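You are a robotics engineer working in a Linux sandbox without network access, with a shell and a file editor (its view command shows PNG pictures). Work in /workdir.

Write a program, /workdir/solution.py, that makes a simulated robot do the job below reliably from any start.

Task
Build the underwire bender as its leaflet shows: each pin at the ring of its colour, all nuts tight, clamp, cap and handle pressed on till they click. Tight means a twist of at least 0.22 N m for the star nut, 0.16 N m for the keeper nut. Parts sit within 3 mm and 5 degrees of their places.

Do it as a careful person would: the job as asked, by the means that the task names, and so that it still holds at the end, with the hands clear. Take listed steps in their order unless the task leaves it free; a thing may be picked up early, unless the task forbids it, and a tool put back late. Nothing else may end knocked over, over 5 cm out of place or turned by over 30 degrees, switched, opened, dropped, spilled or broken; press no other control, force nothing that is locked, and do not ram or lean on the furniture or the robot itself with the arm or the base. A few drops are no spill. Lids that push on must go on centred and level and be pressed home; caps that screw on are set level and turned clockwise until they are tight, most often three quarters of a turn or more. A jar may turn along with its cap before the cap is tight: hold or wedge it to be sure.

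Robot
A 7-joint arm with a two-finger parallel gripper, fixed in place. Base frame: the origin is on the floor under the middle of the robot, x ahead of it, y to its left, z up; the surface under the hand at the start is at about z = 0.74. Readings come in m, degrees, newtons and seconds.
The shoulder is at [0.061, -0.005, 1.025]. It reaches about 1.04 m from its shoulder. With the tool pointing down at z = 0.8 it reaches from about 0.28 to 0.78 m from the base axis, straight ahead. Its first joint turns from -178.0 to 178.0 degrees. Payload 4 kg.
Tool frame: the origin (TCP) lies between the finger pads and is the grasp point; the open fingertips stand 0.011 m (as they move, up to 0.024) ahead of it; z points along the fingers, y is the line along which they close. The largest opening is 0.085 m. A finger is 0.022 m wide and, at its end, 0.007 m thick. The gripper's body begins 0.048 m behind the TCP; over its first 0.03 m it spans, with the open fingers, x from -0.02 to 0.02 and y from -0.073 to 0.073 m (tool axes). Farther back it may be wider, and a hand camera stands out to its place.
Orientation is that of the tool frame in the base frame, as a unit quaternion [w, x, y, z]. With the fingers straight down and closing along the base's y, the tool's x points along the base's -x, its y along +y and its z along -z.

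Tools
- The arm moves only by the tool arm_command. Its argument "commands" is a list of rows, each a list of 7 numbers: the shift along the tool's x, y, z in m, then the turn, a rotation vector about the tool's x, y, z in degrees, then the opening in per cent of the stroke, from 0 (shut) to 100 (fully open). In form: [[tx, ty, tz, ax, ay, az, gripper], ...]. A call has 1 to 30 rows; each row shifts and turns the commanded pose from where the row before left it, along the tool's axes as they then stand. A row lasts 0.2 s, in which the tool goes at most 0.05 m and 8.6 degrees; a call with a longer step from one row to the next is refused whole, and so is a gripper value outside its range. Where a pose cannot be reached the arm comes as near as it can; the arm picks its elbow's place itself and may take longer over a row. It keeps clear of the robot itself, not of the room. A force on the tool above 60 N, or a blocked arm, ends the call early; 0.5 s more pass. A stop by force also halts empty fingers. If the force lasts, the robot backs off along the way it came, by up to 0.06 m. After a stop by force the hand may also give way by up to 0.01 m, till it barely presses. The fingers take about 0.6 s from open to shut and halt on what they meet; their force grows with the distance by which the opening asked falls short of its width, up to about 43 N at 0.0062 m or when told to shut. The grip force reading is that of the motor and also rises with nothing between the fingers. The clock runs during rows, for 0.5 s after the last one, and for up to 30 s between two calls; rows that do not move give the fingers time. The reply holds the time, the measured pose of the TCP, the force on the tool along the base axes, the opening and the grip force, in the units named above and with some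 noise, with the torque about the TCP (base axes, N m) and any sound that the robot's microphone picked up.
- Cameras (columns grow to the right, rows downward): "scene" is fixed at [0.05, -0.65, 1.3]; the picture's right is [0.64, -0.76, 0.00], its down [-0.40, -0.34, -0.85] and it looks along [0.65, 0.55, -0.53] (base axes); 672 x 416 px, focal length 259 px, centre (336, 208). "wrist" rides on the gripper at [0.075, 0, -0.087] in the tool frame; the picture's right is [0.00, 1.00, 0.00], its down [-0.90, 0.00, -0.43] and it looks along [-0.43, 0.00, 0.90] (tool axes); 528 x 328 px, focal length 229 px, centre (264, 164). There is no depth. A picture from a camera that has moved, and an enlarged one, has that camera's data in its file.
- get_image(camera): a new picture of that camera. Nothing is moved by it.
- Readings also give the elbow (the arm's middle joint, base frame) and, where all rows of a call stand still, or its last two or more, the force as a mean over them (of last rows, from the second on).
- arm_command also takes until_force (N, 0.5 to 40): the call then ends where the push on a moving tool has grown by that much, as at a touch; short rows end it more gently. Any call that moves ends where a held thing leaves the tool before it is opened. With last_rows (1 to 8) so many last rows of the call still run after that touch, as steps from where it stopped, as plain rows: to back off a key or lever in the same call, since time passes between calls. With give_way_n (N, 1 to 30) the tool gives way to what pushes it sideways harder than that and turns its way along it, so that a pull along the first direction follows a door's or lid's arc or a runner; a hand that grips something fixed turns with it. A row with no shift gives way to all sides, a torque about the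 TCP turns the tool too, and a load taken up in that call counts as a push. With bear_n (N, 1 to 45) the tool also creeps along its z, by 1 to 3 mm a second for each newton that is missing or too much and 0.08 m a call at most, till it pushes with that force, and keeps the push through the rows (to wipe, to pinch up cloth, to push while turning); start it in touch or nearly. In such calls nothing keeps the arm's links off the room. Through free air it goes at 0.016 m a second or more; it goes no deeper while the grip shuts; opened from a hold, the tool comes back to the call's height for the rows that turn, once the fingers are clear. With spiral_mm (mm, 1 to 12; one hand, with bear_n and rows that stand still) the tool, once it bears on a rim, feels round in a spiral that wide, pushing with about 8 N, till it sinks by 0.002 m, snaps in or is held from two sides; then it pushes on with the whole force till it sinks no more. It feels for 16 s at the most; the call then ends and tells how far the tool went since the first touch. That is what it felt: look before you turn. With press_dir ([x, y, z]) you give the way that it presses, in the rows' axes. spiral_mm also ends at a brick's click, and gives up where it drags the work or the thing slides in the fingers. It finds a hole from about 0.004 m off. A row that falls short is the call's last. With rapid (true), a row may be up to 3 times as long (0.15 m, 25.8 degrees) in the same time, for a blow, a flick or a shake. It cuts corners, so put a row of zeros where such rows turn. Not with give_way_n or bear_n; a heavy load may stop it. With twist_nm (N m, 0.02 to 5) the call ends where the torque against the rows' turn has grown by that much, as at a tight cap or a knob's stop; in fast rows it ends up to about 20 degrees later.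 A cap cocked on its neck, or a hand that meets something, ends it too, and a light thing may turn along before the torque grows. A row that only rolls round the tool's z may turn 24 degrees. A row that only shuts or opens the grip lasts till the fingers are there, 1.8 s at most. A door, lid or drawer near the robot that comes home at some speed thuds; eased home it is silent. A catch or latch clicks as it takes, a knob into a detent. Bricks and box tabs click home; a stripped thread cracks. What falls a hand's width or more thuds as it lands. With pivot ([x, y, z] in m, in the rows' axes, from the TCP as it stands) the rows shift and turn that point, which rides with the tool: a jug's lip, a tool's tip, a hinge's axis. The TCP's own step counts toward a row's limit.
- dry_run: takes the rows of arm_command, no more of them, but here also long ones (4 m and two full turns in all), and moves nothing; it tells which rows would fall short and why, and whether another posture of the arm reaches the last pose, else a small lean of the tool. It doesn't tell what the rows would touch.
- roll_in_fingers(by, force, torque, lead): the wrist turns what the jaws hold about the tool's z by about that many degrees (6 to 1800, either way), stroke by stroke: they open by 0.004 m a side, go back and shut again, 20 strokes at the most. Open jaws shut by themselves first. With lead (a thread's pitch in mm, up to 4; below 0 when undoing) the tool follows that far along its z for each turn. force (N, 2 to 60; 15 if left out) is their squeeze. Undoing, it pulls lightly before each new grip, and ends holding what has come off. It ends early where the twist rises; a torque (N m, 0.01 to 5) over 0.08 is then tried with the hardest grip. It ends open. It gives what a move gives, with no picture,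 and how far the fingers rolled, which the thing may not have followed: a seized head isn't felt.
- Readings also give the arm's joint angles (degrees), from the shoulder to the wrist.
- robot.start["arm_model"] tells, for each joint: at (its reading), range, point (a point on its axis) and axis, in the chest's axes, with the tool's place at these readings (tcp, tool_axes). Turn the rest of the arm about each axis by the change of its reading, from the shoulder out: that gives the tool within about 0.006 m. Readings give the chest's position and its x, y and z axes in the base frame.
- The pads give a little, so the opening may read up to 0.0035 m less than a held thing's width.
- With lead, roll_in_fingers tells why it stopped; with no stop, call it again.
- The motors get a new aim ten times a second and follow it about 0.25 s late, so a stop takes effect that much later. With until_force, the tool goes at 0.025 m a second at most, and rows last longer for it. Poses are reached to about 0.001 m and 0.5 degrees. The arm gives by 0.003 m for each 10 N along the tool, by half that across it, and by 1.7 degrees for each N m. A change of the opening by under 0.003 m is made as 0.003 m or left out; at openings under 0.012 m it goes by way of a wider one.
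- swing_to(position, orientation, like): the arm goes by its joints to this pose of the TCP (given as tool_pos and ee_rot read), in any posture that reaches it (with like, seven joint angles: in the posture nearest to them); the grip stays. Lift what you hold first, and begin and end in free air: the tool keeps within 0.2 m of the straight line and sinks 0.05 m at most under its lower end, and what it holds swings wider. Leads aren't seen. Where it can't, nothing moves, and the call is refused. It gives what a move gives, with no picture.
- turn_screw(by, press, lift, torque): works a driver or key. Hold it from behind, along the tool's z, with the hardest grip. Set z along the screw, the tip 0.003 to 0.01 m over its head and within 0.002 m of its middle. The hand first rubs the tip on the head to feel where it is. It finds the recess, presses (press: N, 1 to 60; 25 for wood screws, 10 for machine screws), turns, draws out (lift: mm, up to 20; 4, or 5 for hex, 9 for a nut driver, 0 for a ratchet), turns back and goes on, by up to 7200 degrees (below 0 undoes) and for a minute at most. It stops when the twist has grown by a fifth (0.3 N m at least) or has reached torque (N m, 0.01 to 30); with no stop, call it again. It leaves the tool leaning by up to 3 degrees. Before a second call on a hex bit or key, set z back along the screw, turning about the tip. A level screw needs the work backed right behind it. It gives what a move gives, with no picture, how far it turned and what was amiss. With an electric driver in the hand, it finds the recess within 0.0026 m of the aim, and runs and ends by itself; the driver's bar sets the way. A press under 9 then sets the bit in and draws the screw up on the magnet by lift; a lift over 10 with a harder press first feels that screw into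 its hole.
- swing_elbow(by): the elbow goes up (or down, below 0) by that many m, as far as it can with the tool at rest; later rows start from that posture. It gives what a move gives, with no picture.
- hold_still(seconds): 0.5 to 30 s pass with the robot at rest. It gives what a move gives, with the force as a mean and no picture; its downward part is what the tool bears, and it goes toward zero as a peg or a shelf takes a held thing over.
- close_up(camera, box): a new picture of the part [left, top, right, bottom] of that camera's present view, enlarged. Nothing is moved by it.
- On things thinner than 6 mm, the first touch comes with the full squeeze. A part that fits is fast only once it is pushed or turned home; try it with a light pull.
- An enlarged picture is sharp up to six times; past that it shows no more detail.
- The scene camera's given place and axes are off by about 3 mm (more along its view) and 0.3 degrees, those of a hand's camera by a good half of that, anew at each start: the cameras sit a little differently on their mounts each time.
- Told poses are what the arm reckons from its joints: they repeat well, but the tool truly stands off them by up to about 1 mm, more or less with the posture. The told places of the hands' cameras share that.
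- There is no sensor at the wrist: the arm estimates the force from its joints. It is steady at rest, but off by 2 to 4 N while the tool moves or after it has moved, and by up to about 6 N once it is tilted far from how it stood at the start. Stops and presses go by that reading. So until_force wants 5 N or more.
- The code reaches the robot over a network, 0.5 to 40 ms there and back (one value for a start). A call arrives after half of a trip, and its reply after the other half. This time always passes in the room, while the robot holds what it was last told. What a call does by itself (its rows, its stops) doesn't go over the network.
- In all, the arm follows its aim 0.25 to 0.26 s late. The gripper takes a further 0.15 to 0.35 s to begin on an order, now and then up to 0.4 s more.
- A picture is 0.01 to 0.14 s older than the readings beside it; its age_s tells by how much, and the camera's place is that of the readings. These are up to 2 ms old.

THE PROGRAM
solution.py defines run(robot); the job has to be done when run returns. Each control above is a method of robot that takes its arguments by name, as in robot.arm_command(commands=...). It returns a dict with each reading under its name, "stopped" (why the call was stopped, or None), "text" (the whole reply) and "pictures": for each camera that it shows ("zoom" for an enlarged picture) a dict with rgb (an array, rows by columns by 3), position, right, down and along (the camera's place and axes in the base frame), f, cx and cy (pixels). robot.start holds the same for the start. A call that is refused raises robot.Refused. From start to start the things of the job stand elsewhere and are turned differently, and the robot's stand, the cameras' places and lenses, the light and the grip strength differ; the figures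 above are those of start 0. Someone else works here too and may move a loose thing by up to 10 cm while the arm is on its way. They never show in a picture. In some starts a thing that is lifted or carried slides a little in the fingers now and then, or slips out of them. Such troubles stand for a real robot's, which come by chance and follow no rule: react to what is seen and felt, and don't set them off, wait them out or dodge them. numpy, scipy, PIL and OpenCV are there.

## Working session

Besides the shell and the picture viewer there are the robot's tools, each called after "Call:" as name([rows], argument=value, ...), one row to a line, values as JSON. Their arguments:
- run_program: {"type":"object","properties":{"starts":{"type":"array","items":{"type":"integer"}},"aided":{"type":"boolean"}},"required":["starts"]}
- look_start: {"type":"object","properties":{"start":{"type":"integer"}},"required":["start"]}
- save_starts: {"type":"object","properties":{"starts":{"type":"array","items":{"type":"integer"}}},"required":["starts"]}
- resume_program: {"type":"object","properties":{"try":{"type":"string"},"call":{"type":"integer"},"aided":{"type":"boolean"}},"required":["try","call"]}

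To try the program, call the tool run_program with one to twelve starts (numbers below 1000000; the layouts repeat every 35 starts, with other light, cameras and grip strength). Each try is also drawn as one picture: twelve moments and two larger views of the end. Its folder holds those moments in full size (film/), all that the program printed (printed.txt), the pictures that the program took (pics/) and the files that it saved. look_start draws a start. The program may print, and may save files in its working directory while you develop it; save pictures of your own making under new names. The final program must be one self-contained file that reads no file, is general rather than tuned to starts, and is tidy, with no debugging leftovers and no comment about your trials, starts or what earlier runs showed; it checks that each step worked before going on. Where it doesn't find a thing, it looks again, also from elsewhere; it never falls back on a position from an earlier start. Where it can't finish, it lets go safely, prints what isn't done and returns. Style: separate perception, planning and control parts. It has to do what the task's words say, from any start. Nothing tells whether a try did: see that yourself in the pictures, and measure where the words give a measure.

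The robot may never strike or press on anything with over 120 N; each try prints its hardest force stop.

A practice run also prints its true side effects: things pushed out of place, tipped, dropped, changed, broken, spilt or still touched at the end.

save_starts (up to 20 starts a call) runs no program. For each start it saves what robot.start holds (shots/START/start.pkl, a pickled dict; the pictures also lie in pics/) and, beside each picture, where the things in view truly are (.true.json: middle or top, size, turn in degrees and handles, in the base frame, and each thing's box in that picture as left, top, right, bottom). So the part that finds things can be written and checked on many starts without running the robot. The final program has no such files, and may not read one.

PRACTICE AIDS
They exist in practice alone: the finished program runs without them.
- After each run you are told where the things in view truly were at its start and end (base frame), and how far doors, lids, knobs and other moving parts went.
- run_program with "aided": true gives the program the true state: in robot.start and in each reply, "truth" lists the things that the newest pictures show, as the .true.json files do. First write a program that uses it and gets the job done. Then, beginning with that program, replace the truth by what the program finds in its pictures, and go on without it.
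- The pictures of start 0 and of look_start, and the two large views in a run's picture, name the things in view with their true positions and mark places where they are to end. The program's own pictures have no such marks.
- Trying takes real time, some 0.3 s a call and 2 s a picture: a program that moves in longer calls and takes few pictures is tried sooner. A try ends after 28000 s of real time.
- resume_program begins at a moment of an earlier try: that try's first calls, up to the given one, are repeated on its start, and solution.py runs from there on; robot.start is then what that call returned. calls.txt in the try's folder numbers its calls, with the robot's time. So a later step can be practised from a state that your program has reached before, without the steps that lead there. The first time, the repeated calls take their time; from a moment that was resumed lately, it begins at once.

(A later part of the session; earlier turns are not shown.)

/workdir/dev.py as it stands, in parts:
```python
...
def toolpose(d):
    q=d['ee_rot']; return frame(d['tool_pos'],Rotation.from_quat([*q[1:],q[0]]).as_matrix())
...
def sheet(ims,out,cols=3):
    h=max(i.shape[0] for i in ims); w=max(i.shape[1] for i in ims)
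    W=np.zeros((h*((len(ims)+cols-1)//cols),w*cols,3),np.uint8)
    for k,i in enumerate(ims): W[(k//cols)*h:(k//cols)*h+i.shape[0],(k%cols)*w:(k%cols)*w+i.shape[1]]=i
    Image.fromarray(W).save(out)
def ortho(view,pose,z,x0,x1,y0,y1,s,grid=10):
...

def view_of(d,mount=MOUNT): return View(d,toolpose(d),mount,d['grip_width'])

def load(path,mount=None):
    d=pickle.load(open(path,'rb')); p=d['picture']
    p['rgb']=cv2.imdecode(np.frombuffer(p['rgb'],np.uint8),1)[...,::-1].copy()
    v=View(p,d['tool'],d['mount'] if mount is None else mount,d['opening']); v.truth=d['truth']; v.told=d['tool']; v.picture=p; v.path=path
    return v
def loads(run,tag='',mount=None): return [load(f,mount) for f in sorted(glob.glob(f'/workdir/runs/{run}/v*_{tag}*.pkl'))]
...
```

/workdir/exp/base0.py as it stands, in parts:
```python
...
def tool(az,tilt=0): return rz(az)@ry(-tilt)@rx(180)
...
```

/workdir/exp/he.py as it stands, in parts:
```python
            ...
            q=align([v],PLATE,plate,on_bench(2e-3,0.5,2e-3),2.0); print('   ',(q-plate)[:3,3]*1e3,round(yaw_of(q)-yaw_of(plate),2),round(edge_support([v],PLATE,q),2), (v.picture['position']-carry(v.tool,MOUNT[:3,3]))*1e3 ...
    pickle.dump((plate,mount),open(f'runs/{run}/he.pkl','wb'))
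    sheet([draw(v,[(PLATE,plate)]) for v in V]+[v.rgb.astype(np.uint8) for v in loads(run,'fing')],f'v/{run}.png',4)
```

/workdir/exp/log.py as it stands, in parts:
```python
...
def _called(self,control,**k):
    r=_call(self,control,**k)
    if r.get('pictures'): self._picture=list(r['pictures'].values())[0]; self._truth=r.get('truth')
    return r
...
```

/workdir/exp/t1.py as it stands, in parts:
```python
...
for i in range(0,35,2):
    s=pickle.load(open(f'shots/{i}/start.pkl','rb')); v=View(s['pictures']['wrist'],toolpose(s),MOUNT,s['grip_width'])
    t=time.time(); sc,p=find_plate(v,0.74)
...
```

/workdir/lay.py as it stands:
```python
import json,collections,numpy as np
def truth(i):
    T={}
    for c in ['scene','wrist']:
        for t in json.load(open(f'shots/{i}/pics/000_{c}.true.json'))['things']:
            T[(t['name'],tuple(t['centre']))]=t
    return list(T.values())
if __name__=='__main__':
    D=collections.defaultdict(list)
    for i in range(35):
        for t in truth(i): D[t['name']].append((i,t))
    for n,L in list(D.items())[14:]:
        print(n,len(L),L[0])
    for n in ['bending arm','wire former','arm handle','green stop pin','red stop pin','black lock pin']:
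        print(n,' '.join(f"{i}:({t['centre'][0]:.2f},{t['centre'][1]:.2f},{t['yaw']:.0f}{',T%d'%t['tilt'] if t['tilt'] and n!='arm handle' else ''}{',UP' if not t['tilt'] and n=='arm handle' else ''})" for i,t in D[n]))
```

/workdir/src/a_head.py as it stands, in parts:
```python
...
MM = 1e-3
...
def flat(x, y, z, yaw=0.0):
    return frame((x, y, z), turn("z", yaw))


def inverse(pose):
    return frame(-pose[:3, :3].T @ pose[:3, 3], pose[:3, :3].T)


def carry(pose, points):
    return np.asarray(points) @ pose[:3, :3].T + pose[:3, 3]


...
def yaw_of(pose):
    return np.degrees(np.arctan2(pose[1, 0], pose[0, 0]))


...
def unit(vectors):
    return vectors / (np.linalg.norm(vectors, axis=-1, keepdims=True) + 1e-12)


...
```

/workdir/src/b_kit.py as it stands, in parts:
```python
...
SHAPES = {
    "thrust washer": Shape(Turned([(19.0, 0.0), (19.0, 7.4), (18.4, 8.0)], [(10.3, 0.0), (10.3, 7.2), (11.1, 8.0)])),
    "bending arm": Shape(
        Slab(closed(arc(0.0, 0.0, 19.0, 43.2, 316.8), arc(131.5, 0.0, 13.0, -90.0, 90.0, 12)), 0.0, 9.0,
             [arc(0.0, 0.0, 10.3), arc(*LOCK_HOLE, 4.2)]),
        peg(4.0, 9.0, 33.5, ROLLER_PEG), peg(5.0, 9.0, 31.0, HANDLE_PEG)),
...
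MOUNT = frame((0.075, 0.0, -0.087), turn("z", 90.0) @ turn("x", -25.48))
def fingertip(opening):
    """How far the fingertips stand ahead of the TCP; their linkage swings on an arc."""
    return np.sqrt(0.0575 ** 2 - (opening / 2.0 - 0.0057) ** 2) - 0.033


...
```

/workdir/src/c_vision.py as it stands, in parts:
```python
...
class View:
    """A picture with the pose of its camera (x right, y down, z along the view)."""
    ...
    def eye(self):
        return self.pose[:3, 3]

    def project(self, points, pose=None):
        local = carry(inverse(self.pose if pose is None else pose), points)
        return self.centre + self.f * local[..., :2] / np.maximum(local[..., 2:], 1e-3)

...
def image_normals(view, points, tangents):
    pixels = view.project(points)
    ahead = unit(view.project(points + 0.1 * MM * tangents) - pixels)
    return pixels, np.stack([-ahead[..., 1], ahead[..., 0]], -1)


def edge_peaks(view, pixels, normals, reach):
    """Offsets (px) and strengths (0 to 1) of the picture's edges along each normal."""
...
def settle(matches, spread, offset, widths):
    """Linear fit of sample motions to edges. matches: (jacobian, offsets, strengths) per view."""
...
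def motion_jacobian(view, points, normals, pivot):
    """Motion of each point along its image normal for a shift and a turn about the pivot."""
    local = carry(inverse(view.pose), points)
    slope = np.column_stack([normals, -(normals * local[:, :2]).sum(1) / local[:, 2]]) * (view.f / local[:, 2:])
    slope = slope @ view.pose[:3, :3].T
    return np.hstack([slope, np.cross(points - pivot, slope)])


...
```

View /workdir/v/010_start7.png

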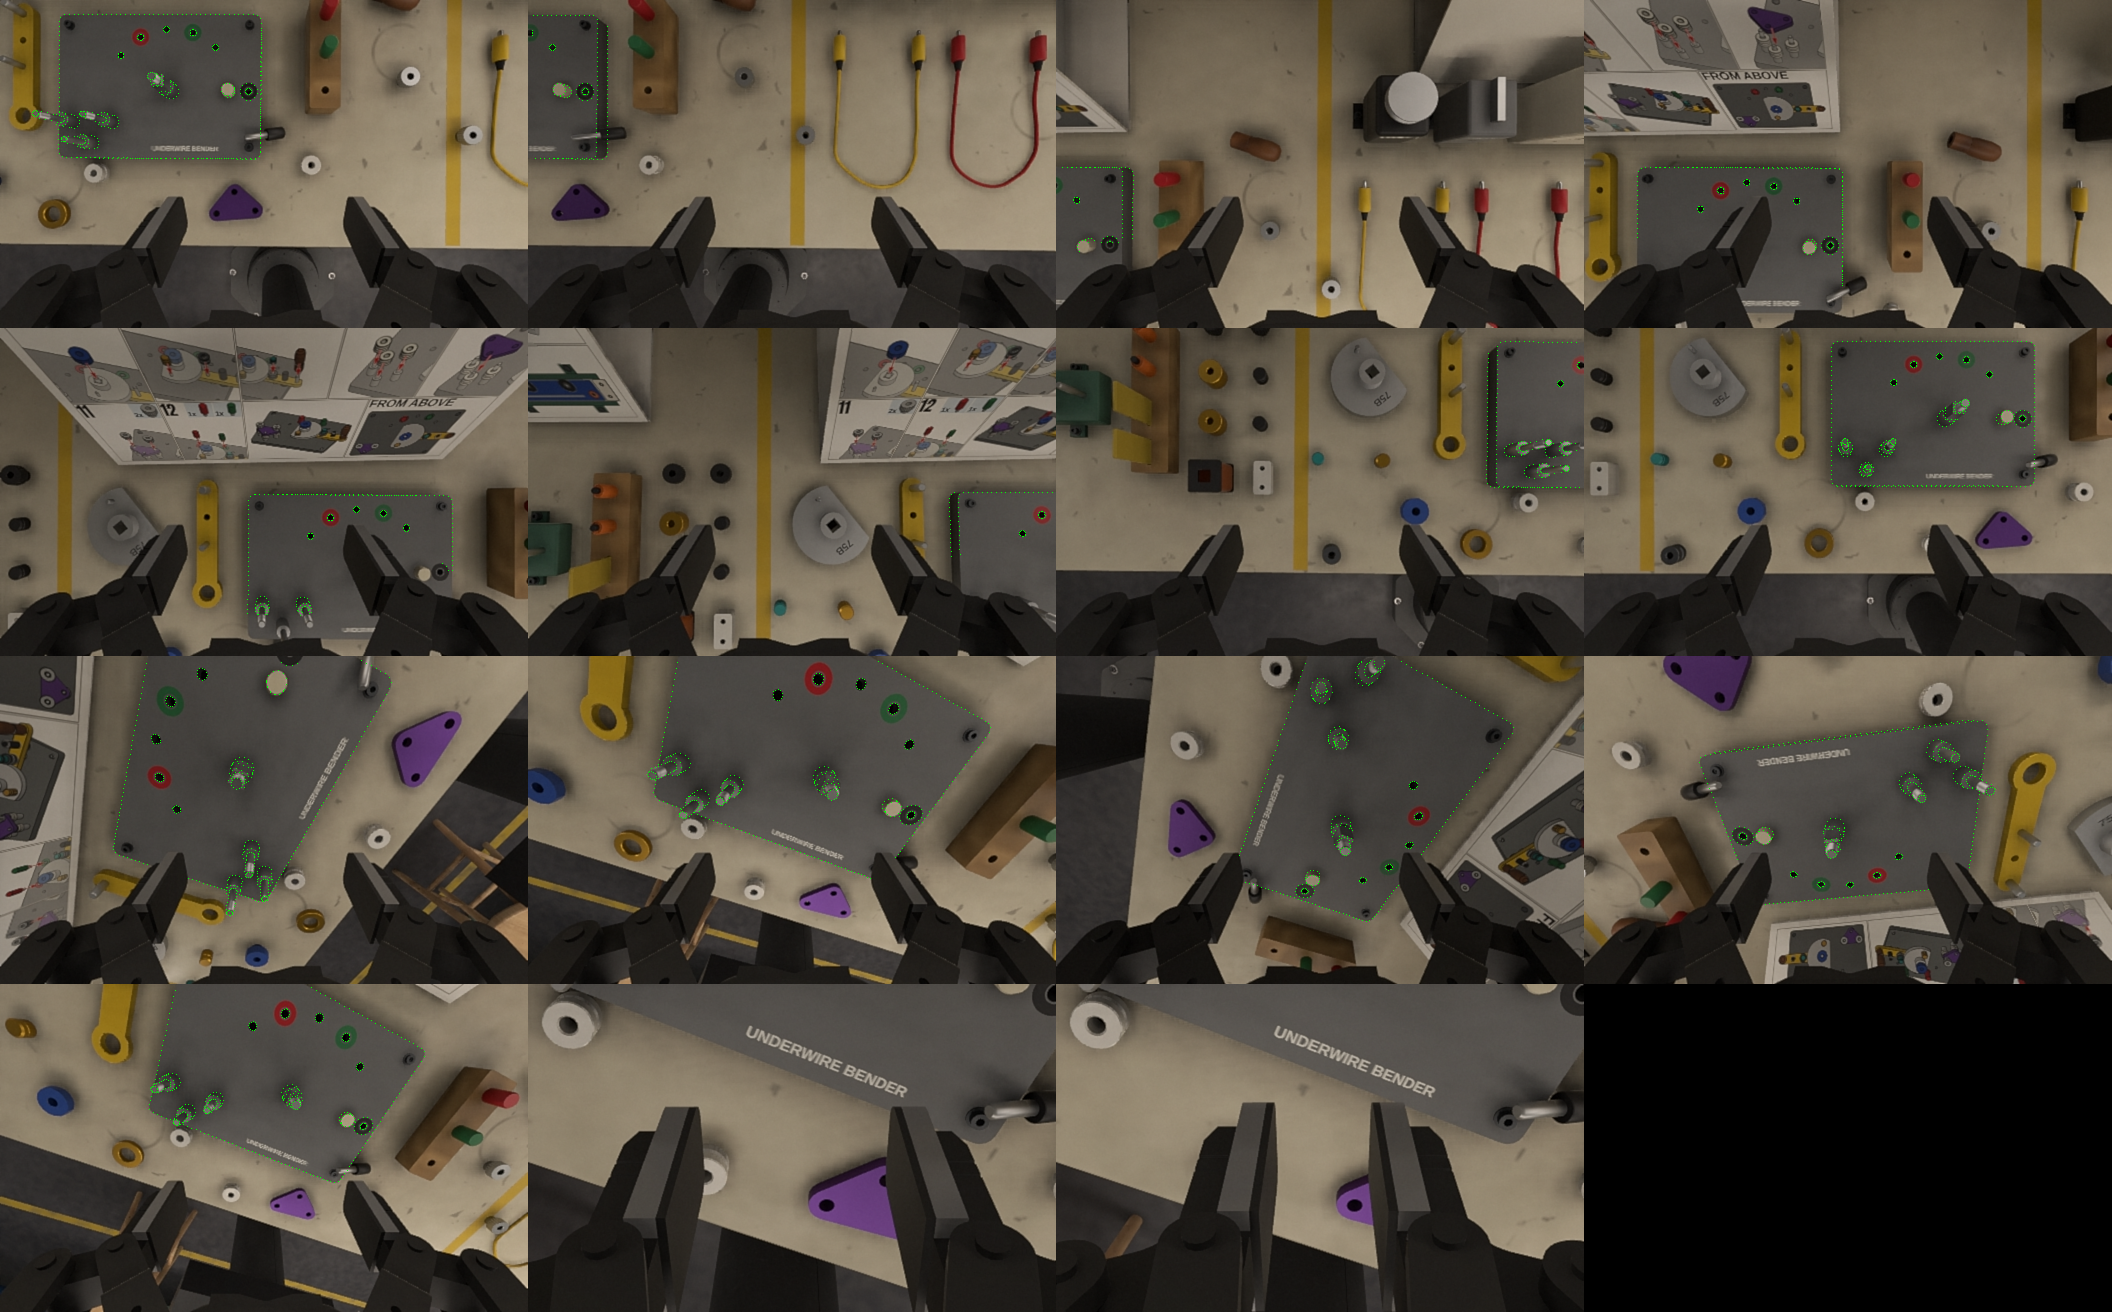

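```bash
cd /workdir && cat > exp/pad.py <<'E'
from dev import *
from scipy.optimize import least_squares
def edges(P,opening,n=24):
    h=opening/2/MM; tip=fingertip(opening)/MM
    x,a,b,c,z1,z0=P
    L=[((x,h+a,tip-z1-2),(x,h+a,tip-z0+2)),((x,h+b,tip-z1-2),(x,h+b,tip-z0+2)),((x,h+c,tip-z1-2),(x,h+c,tip-z0+2)),
       ((x,h+0.5,tip-z1),(x,h+c-0.5,tip-z1)),((x,h+b+0.5,tip-z0),(x,h+c-0.5,tip-z0))]
    pts=[];tan=[]
    for s in (1,-1):
        for p,q in L:
            p=np.array(p)*(1,s,1);q=np.array(q)*(1,s,1); k=max(int(np.linalg.norm(q-p)*1.2),5) if False else (n if abs(p[2]-q[2])>1 else 8)
            pts.append(np.linspace(p,q,k)); tan.append(np.tile(unit(q-p),(k,1)))
    return np.vstack(pts)*MM,np.vstack(tan)
ims=[]
for run in sys.argv[1:]:
    plate,mount=pickle.load(open(f'runs/{run}/he.pkl','rb'))
    V=loads(run,'fing',mount)
    P=np.array([11,0,1.3,6.3,2.5,36.5]); moved=np.zeros(7); spread=np.array([1e-6,1,1,1,1,1,1.0]); dy=0
    for w in (5,3,2,1.2,1.2):
        M=[]
        for v in V:
            p,t=edges(P,v.opening); W=carry(v.tool,p+(0,dy*MM,0)); px,nr=image_normals(v,W,t@v.tool[:3,:3].T); Jm=motion_jacobian(v,W,nr,W[0])[:,:3]@v.tool[:3,:3]
            J=np.column_stack([((edges(P+e,v.opening)[0]-p)*Jm).sum(1) for e in np.eye(6)]+[Jm[:,1]*MM])
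            M.append((J,*edge_peaks(v,px,nr,2.5*w+1)))
        st=settle(M,spread,moved,np.geomspace(w,max(w/1.5,0.8),6)); moved+=st; P=P+st[:6]; dy+=st[6]
    print(run,P,round(dy,2),[v.opening for v in V])
    for v in V:
        im=cv2.resize(v.rgb.astype(np.uint8),None,fx=2,fy=2,interpolation=cv2.INTER_CUBIC)
        for u in v.project(carry(v.tool,edges(P,v.opening)[0]+(0,dy*MM,0))):
            x,y=np.round((u+0.5)*2-0.5).astype(int); im[y,x]=(0,255,0)
        ims.append(im[100:560,200:860])
sheet(ims,'v/a.png',2)
E
python3 exp/pad.py 010_start0 010_start7 010_start12
```

```text
010_start0 [11.    0.12  1.63  6.74  3.4  37.16] 0.08 [0.0401, 0.0199]
010_start7 [11.    0.04  1.55  6.64  3.07 36.84] 0.04 [0.0404, 0.0204]
010_start12 [11.    0.12  1.64  6.77  3.33 37.23] -0.29 [0.0404, 0.0196]
```

View /workdir/v/a.png

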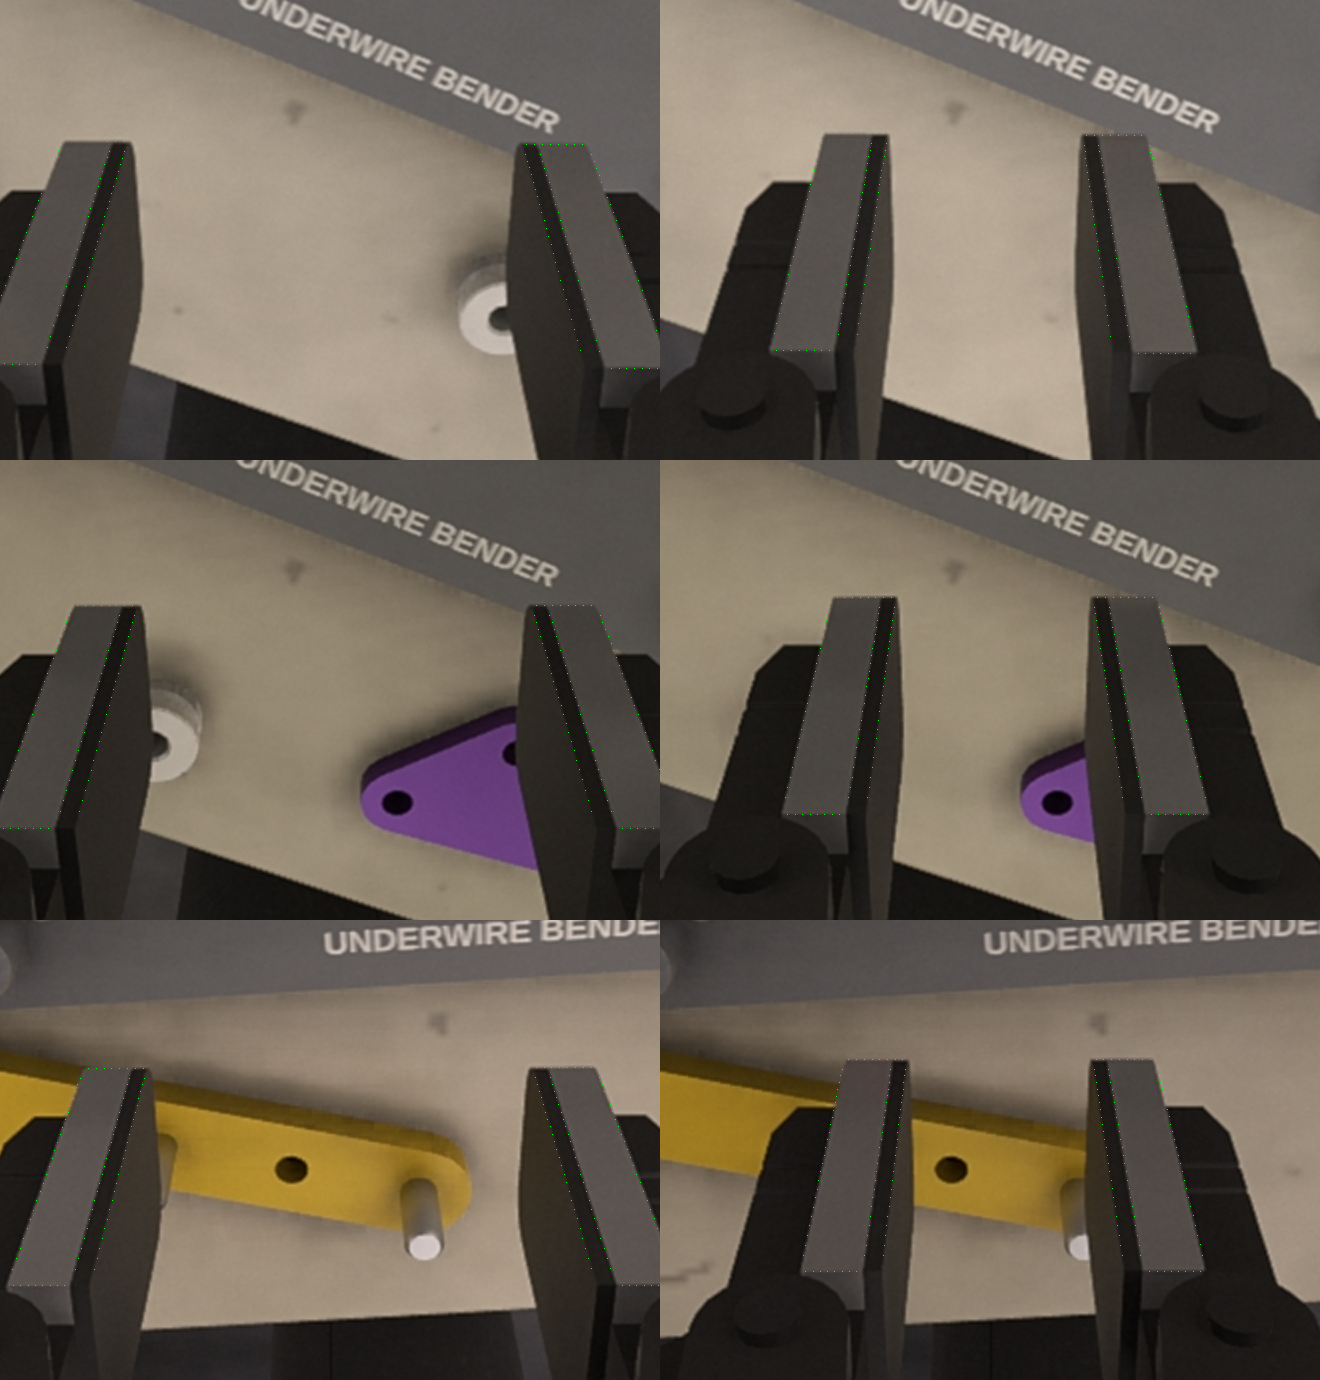

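```bash
cd /workdir && python3 - <<'E'
from dev import *
from lay import truth
import collections
C=collections.Counter()
for i in range(35):
    for t in truth(i): C[t['name']]+=1
print(C)
for i in range(35):
    T=truth(i); g=[t for t in T if t['name']=='green stop pin']; r=[t for t in T if t['name']=='red stop pin']
    if g: P=flat(*g[0]['centre'][:2],0.756,g[0]['yaw'])@flat(-0.189,-0.0395,0)
    elif r: P=flat(*r[0]['centre'][:2],0.756,r[0]['yaw'])@flat(-0.189,-0.0835,0)
    else: print(i,'none'); continue
    print(i,P[:2,3],round(yaw_of(P)),len(T),[(t['name'],np.round(carry(inverse(P),t['centre'])*1e3).tolist(),t['yaw'],t['tilt']) for t in T if t['name'] not in SHAPES])
E
```

```text
Counter({'guide roller': 103, 'keeper nut': 46, 'thrust washer': 35, 'bending arm': 35, 'black lock pin': 35, 'wire former': 35, 'keeper plate': 35, 'star nut': 35, 'arm handle': 35, 'green stop pin': 34, 'wire clamp': 34, 'red stop pin': 34, 'bending roller': 33, 'roller cap': 29, 'yellow lead': 1, 'yellow plug': 1})
0 [0.57 0.19] -90 16 []
1 [0.62 0.09] -90 16 []
2 [0.67 0.19] -90 16 []
3 [0.67 0.09] -90 16 []
4 [0.62 0.19] -90 16 []
5 [0.52 0.14] -90 16 []
6 [0.62 0.19] -90 16 []
7 [0.57 0.19] -90 16 []
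8 [0.62 0.09] -90 16 []
9 [0.52 0.09] -90 16 []
10 [0.67 0.14] -90 16 []Traceback (most recent call last):
  File "<stdin>", line 13, in <module>
KeyError: 'yaw'
```

```bash
cd /workdir && cat >> lay.py <<'E'
E
cat > exp/layouts.py <<'E'
from dev import *
from lay import truth
def plate_of(i):
    T=truth(i); g=[t for t in T if t['name']=='green stop pin']; r=[t for t in T if t['name']=='red stop pin']
    if g: return flat(*g[0]['centre'][:2],0.756,g[0]['yaw'])@flat(-0.189,-0.0395,0)
    return flat(*r[0]['centre'][:2],0.756,r[0]['yaw'])@flat(-0.189,-0.0835,0)
if __name__=='__main__':
    ims=[]
    for i in range(35):
        P=plate_of(i); print(i,P[:2,3],round(yaw_of(P)),end=' | ')
        s=pickle.load(open(f'shots/{i}/start.pkl','rb')); v=View(s['pictures']['wrist'],toolpose(s),MOUNT,s['grip_width'])
        im=ortho(v,P,-16,-560,560,-260,330,0.36,0); cv2.putText(im,str(i),(3,14),0,0.5,(255,0,255)); ims.append(im)
    sheet(ims,'v/a.png',5)
E
python3 exp/layouts.py
```

```text
0 [0.57 0.19] -90 | 1 [0.62 0.09] -90 | 2 [0.67 0.19] -90 | 3 [0.67 0.09] -90 | 4 [0.62 0.19] -90 | 5 [0.52 0.14] -90 | 6 [0.62 0.19] -90 | 7 [0.57 0.19] -90 | 8 [0.62 0.09] -90 | 9 [0.52 0.09] -90 | 10 [0.67 0.14] -90 | 11 [0.57 0.14] -90 | 12 [ 0.4  -0.41] -135 | 13 [0.52 0.14] -90 | 14 [0.52 0.09] -90 | 15 [0.52 0.19] -90 | 16 [0.57 0.04] -90 | 17 [0.67 0.09] -90 | 18 [0.52 0.04] -90 | 19 [0.67 0.09] -90 | 20 [0.62 0.19] -90 | 21 [0.57 0.24] -90 | 22 [0.57 0.19] -90 | 23 [0.57 0.04] -90 | 24 [0.62 0.09] -90 | 25 [0.52 0.09] -90 | 26 [0.62 0.04] -90 | 27 [0.67 0.14] -90 | 28 [0.52 0.09] -90 | 29 [0.57 0.04] -90 | 30 [0.52 0.14] -90 | 31 [0.57 0.14] -90 | 32 [0.57 0.09] -90 | 33 [0.67 0.14] -90 | 34 [0.57 0.19] -90 | 
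```

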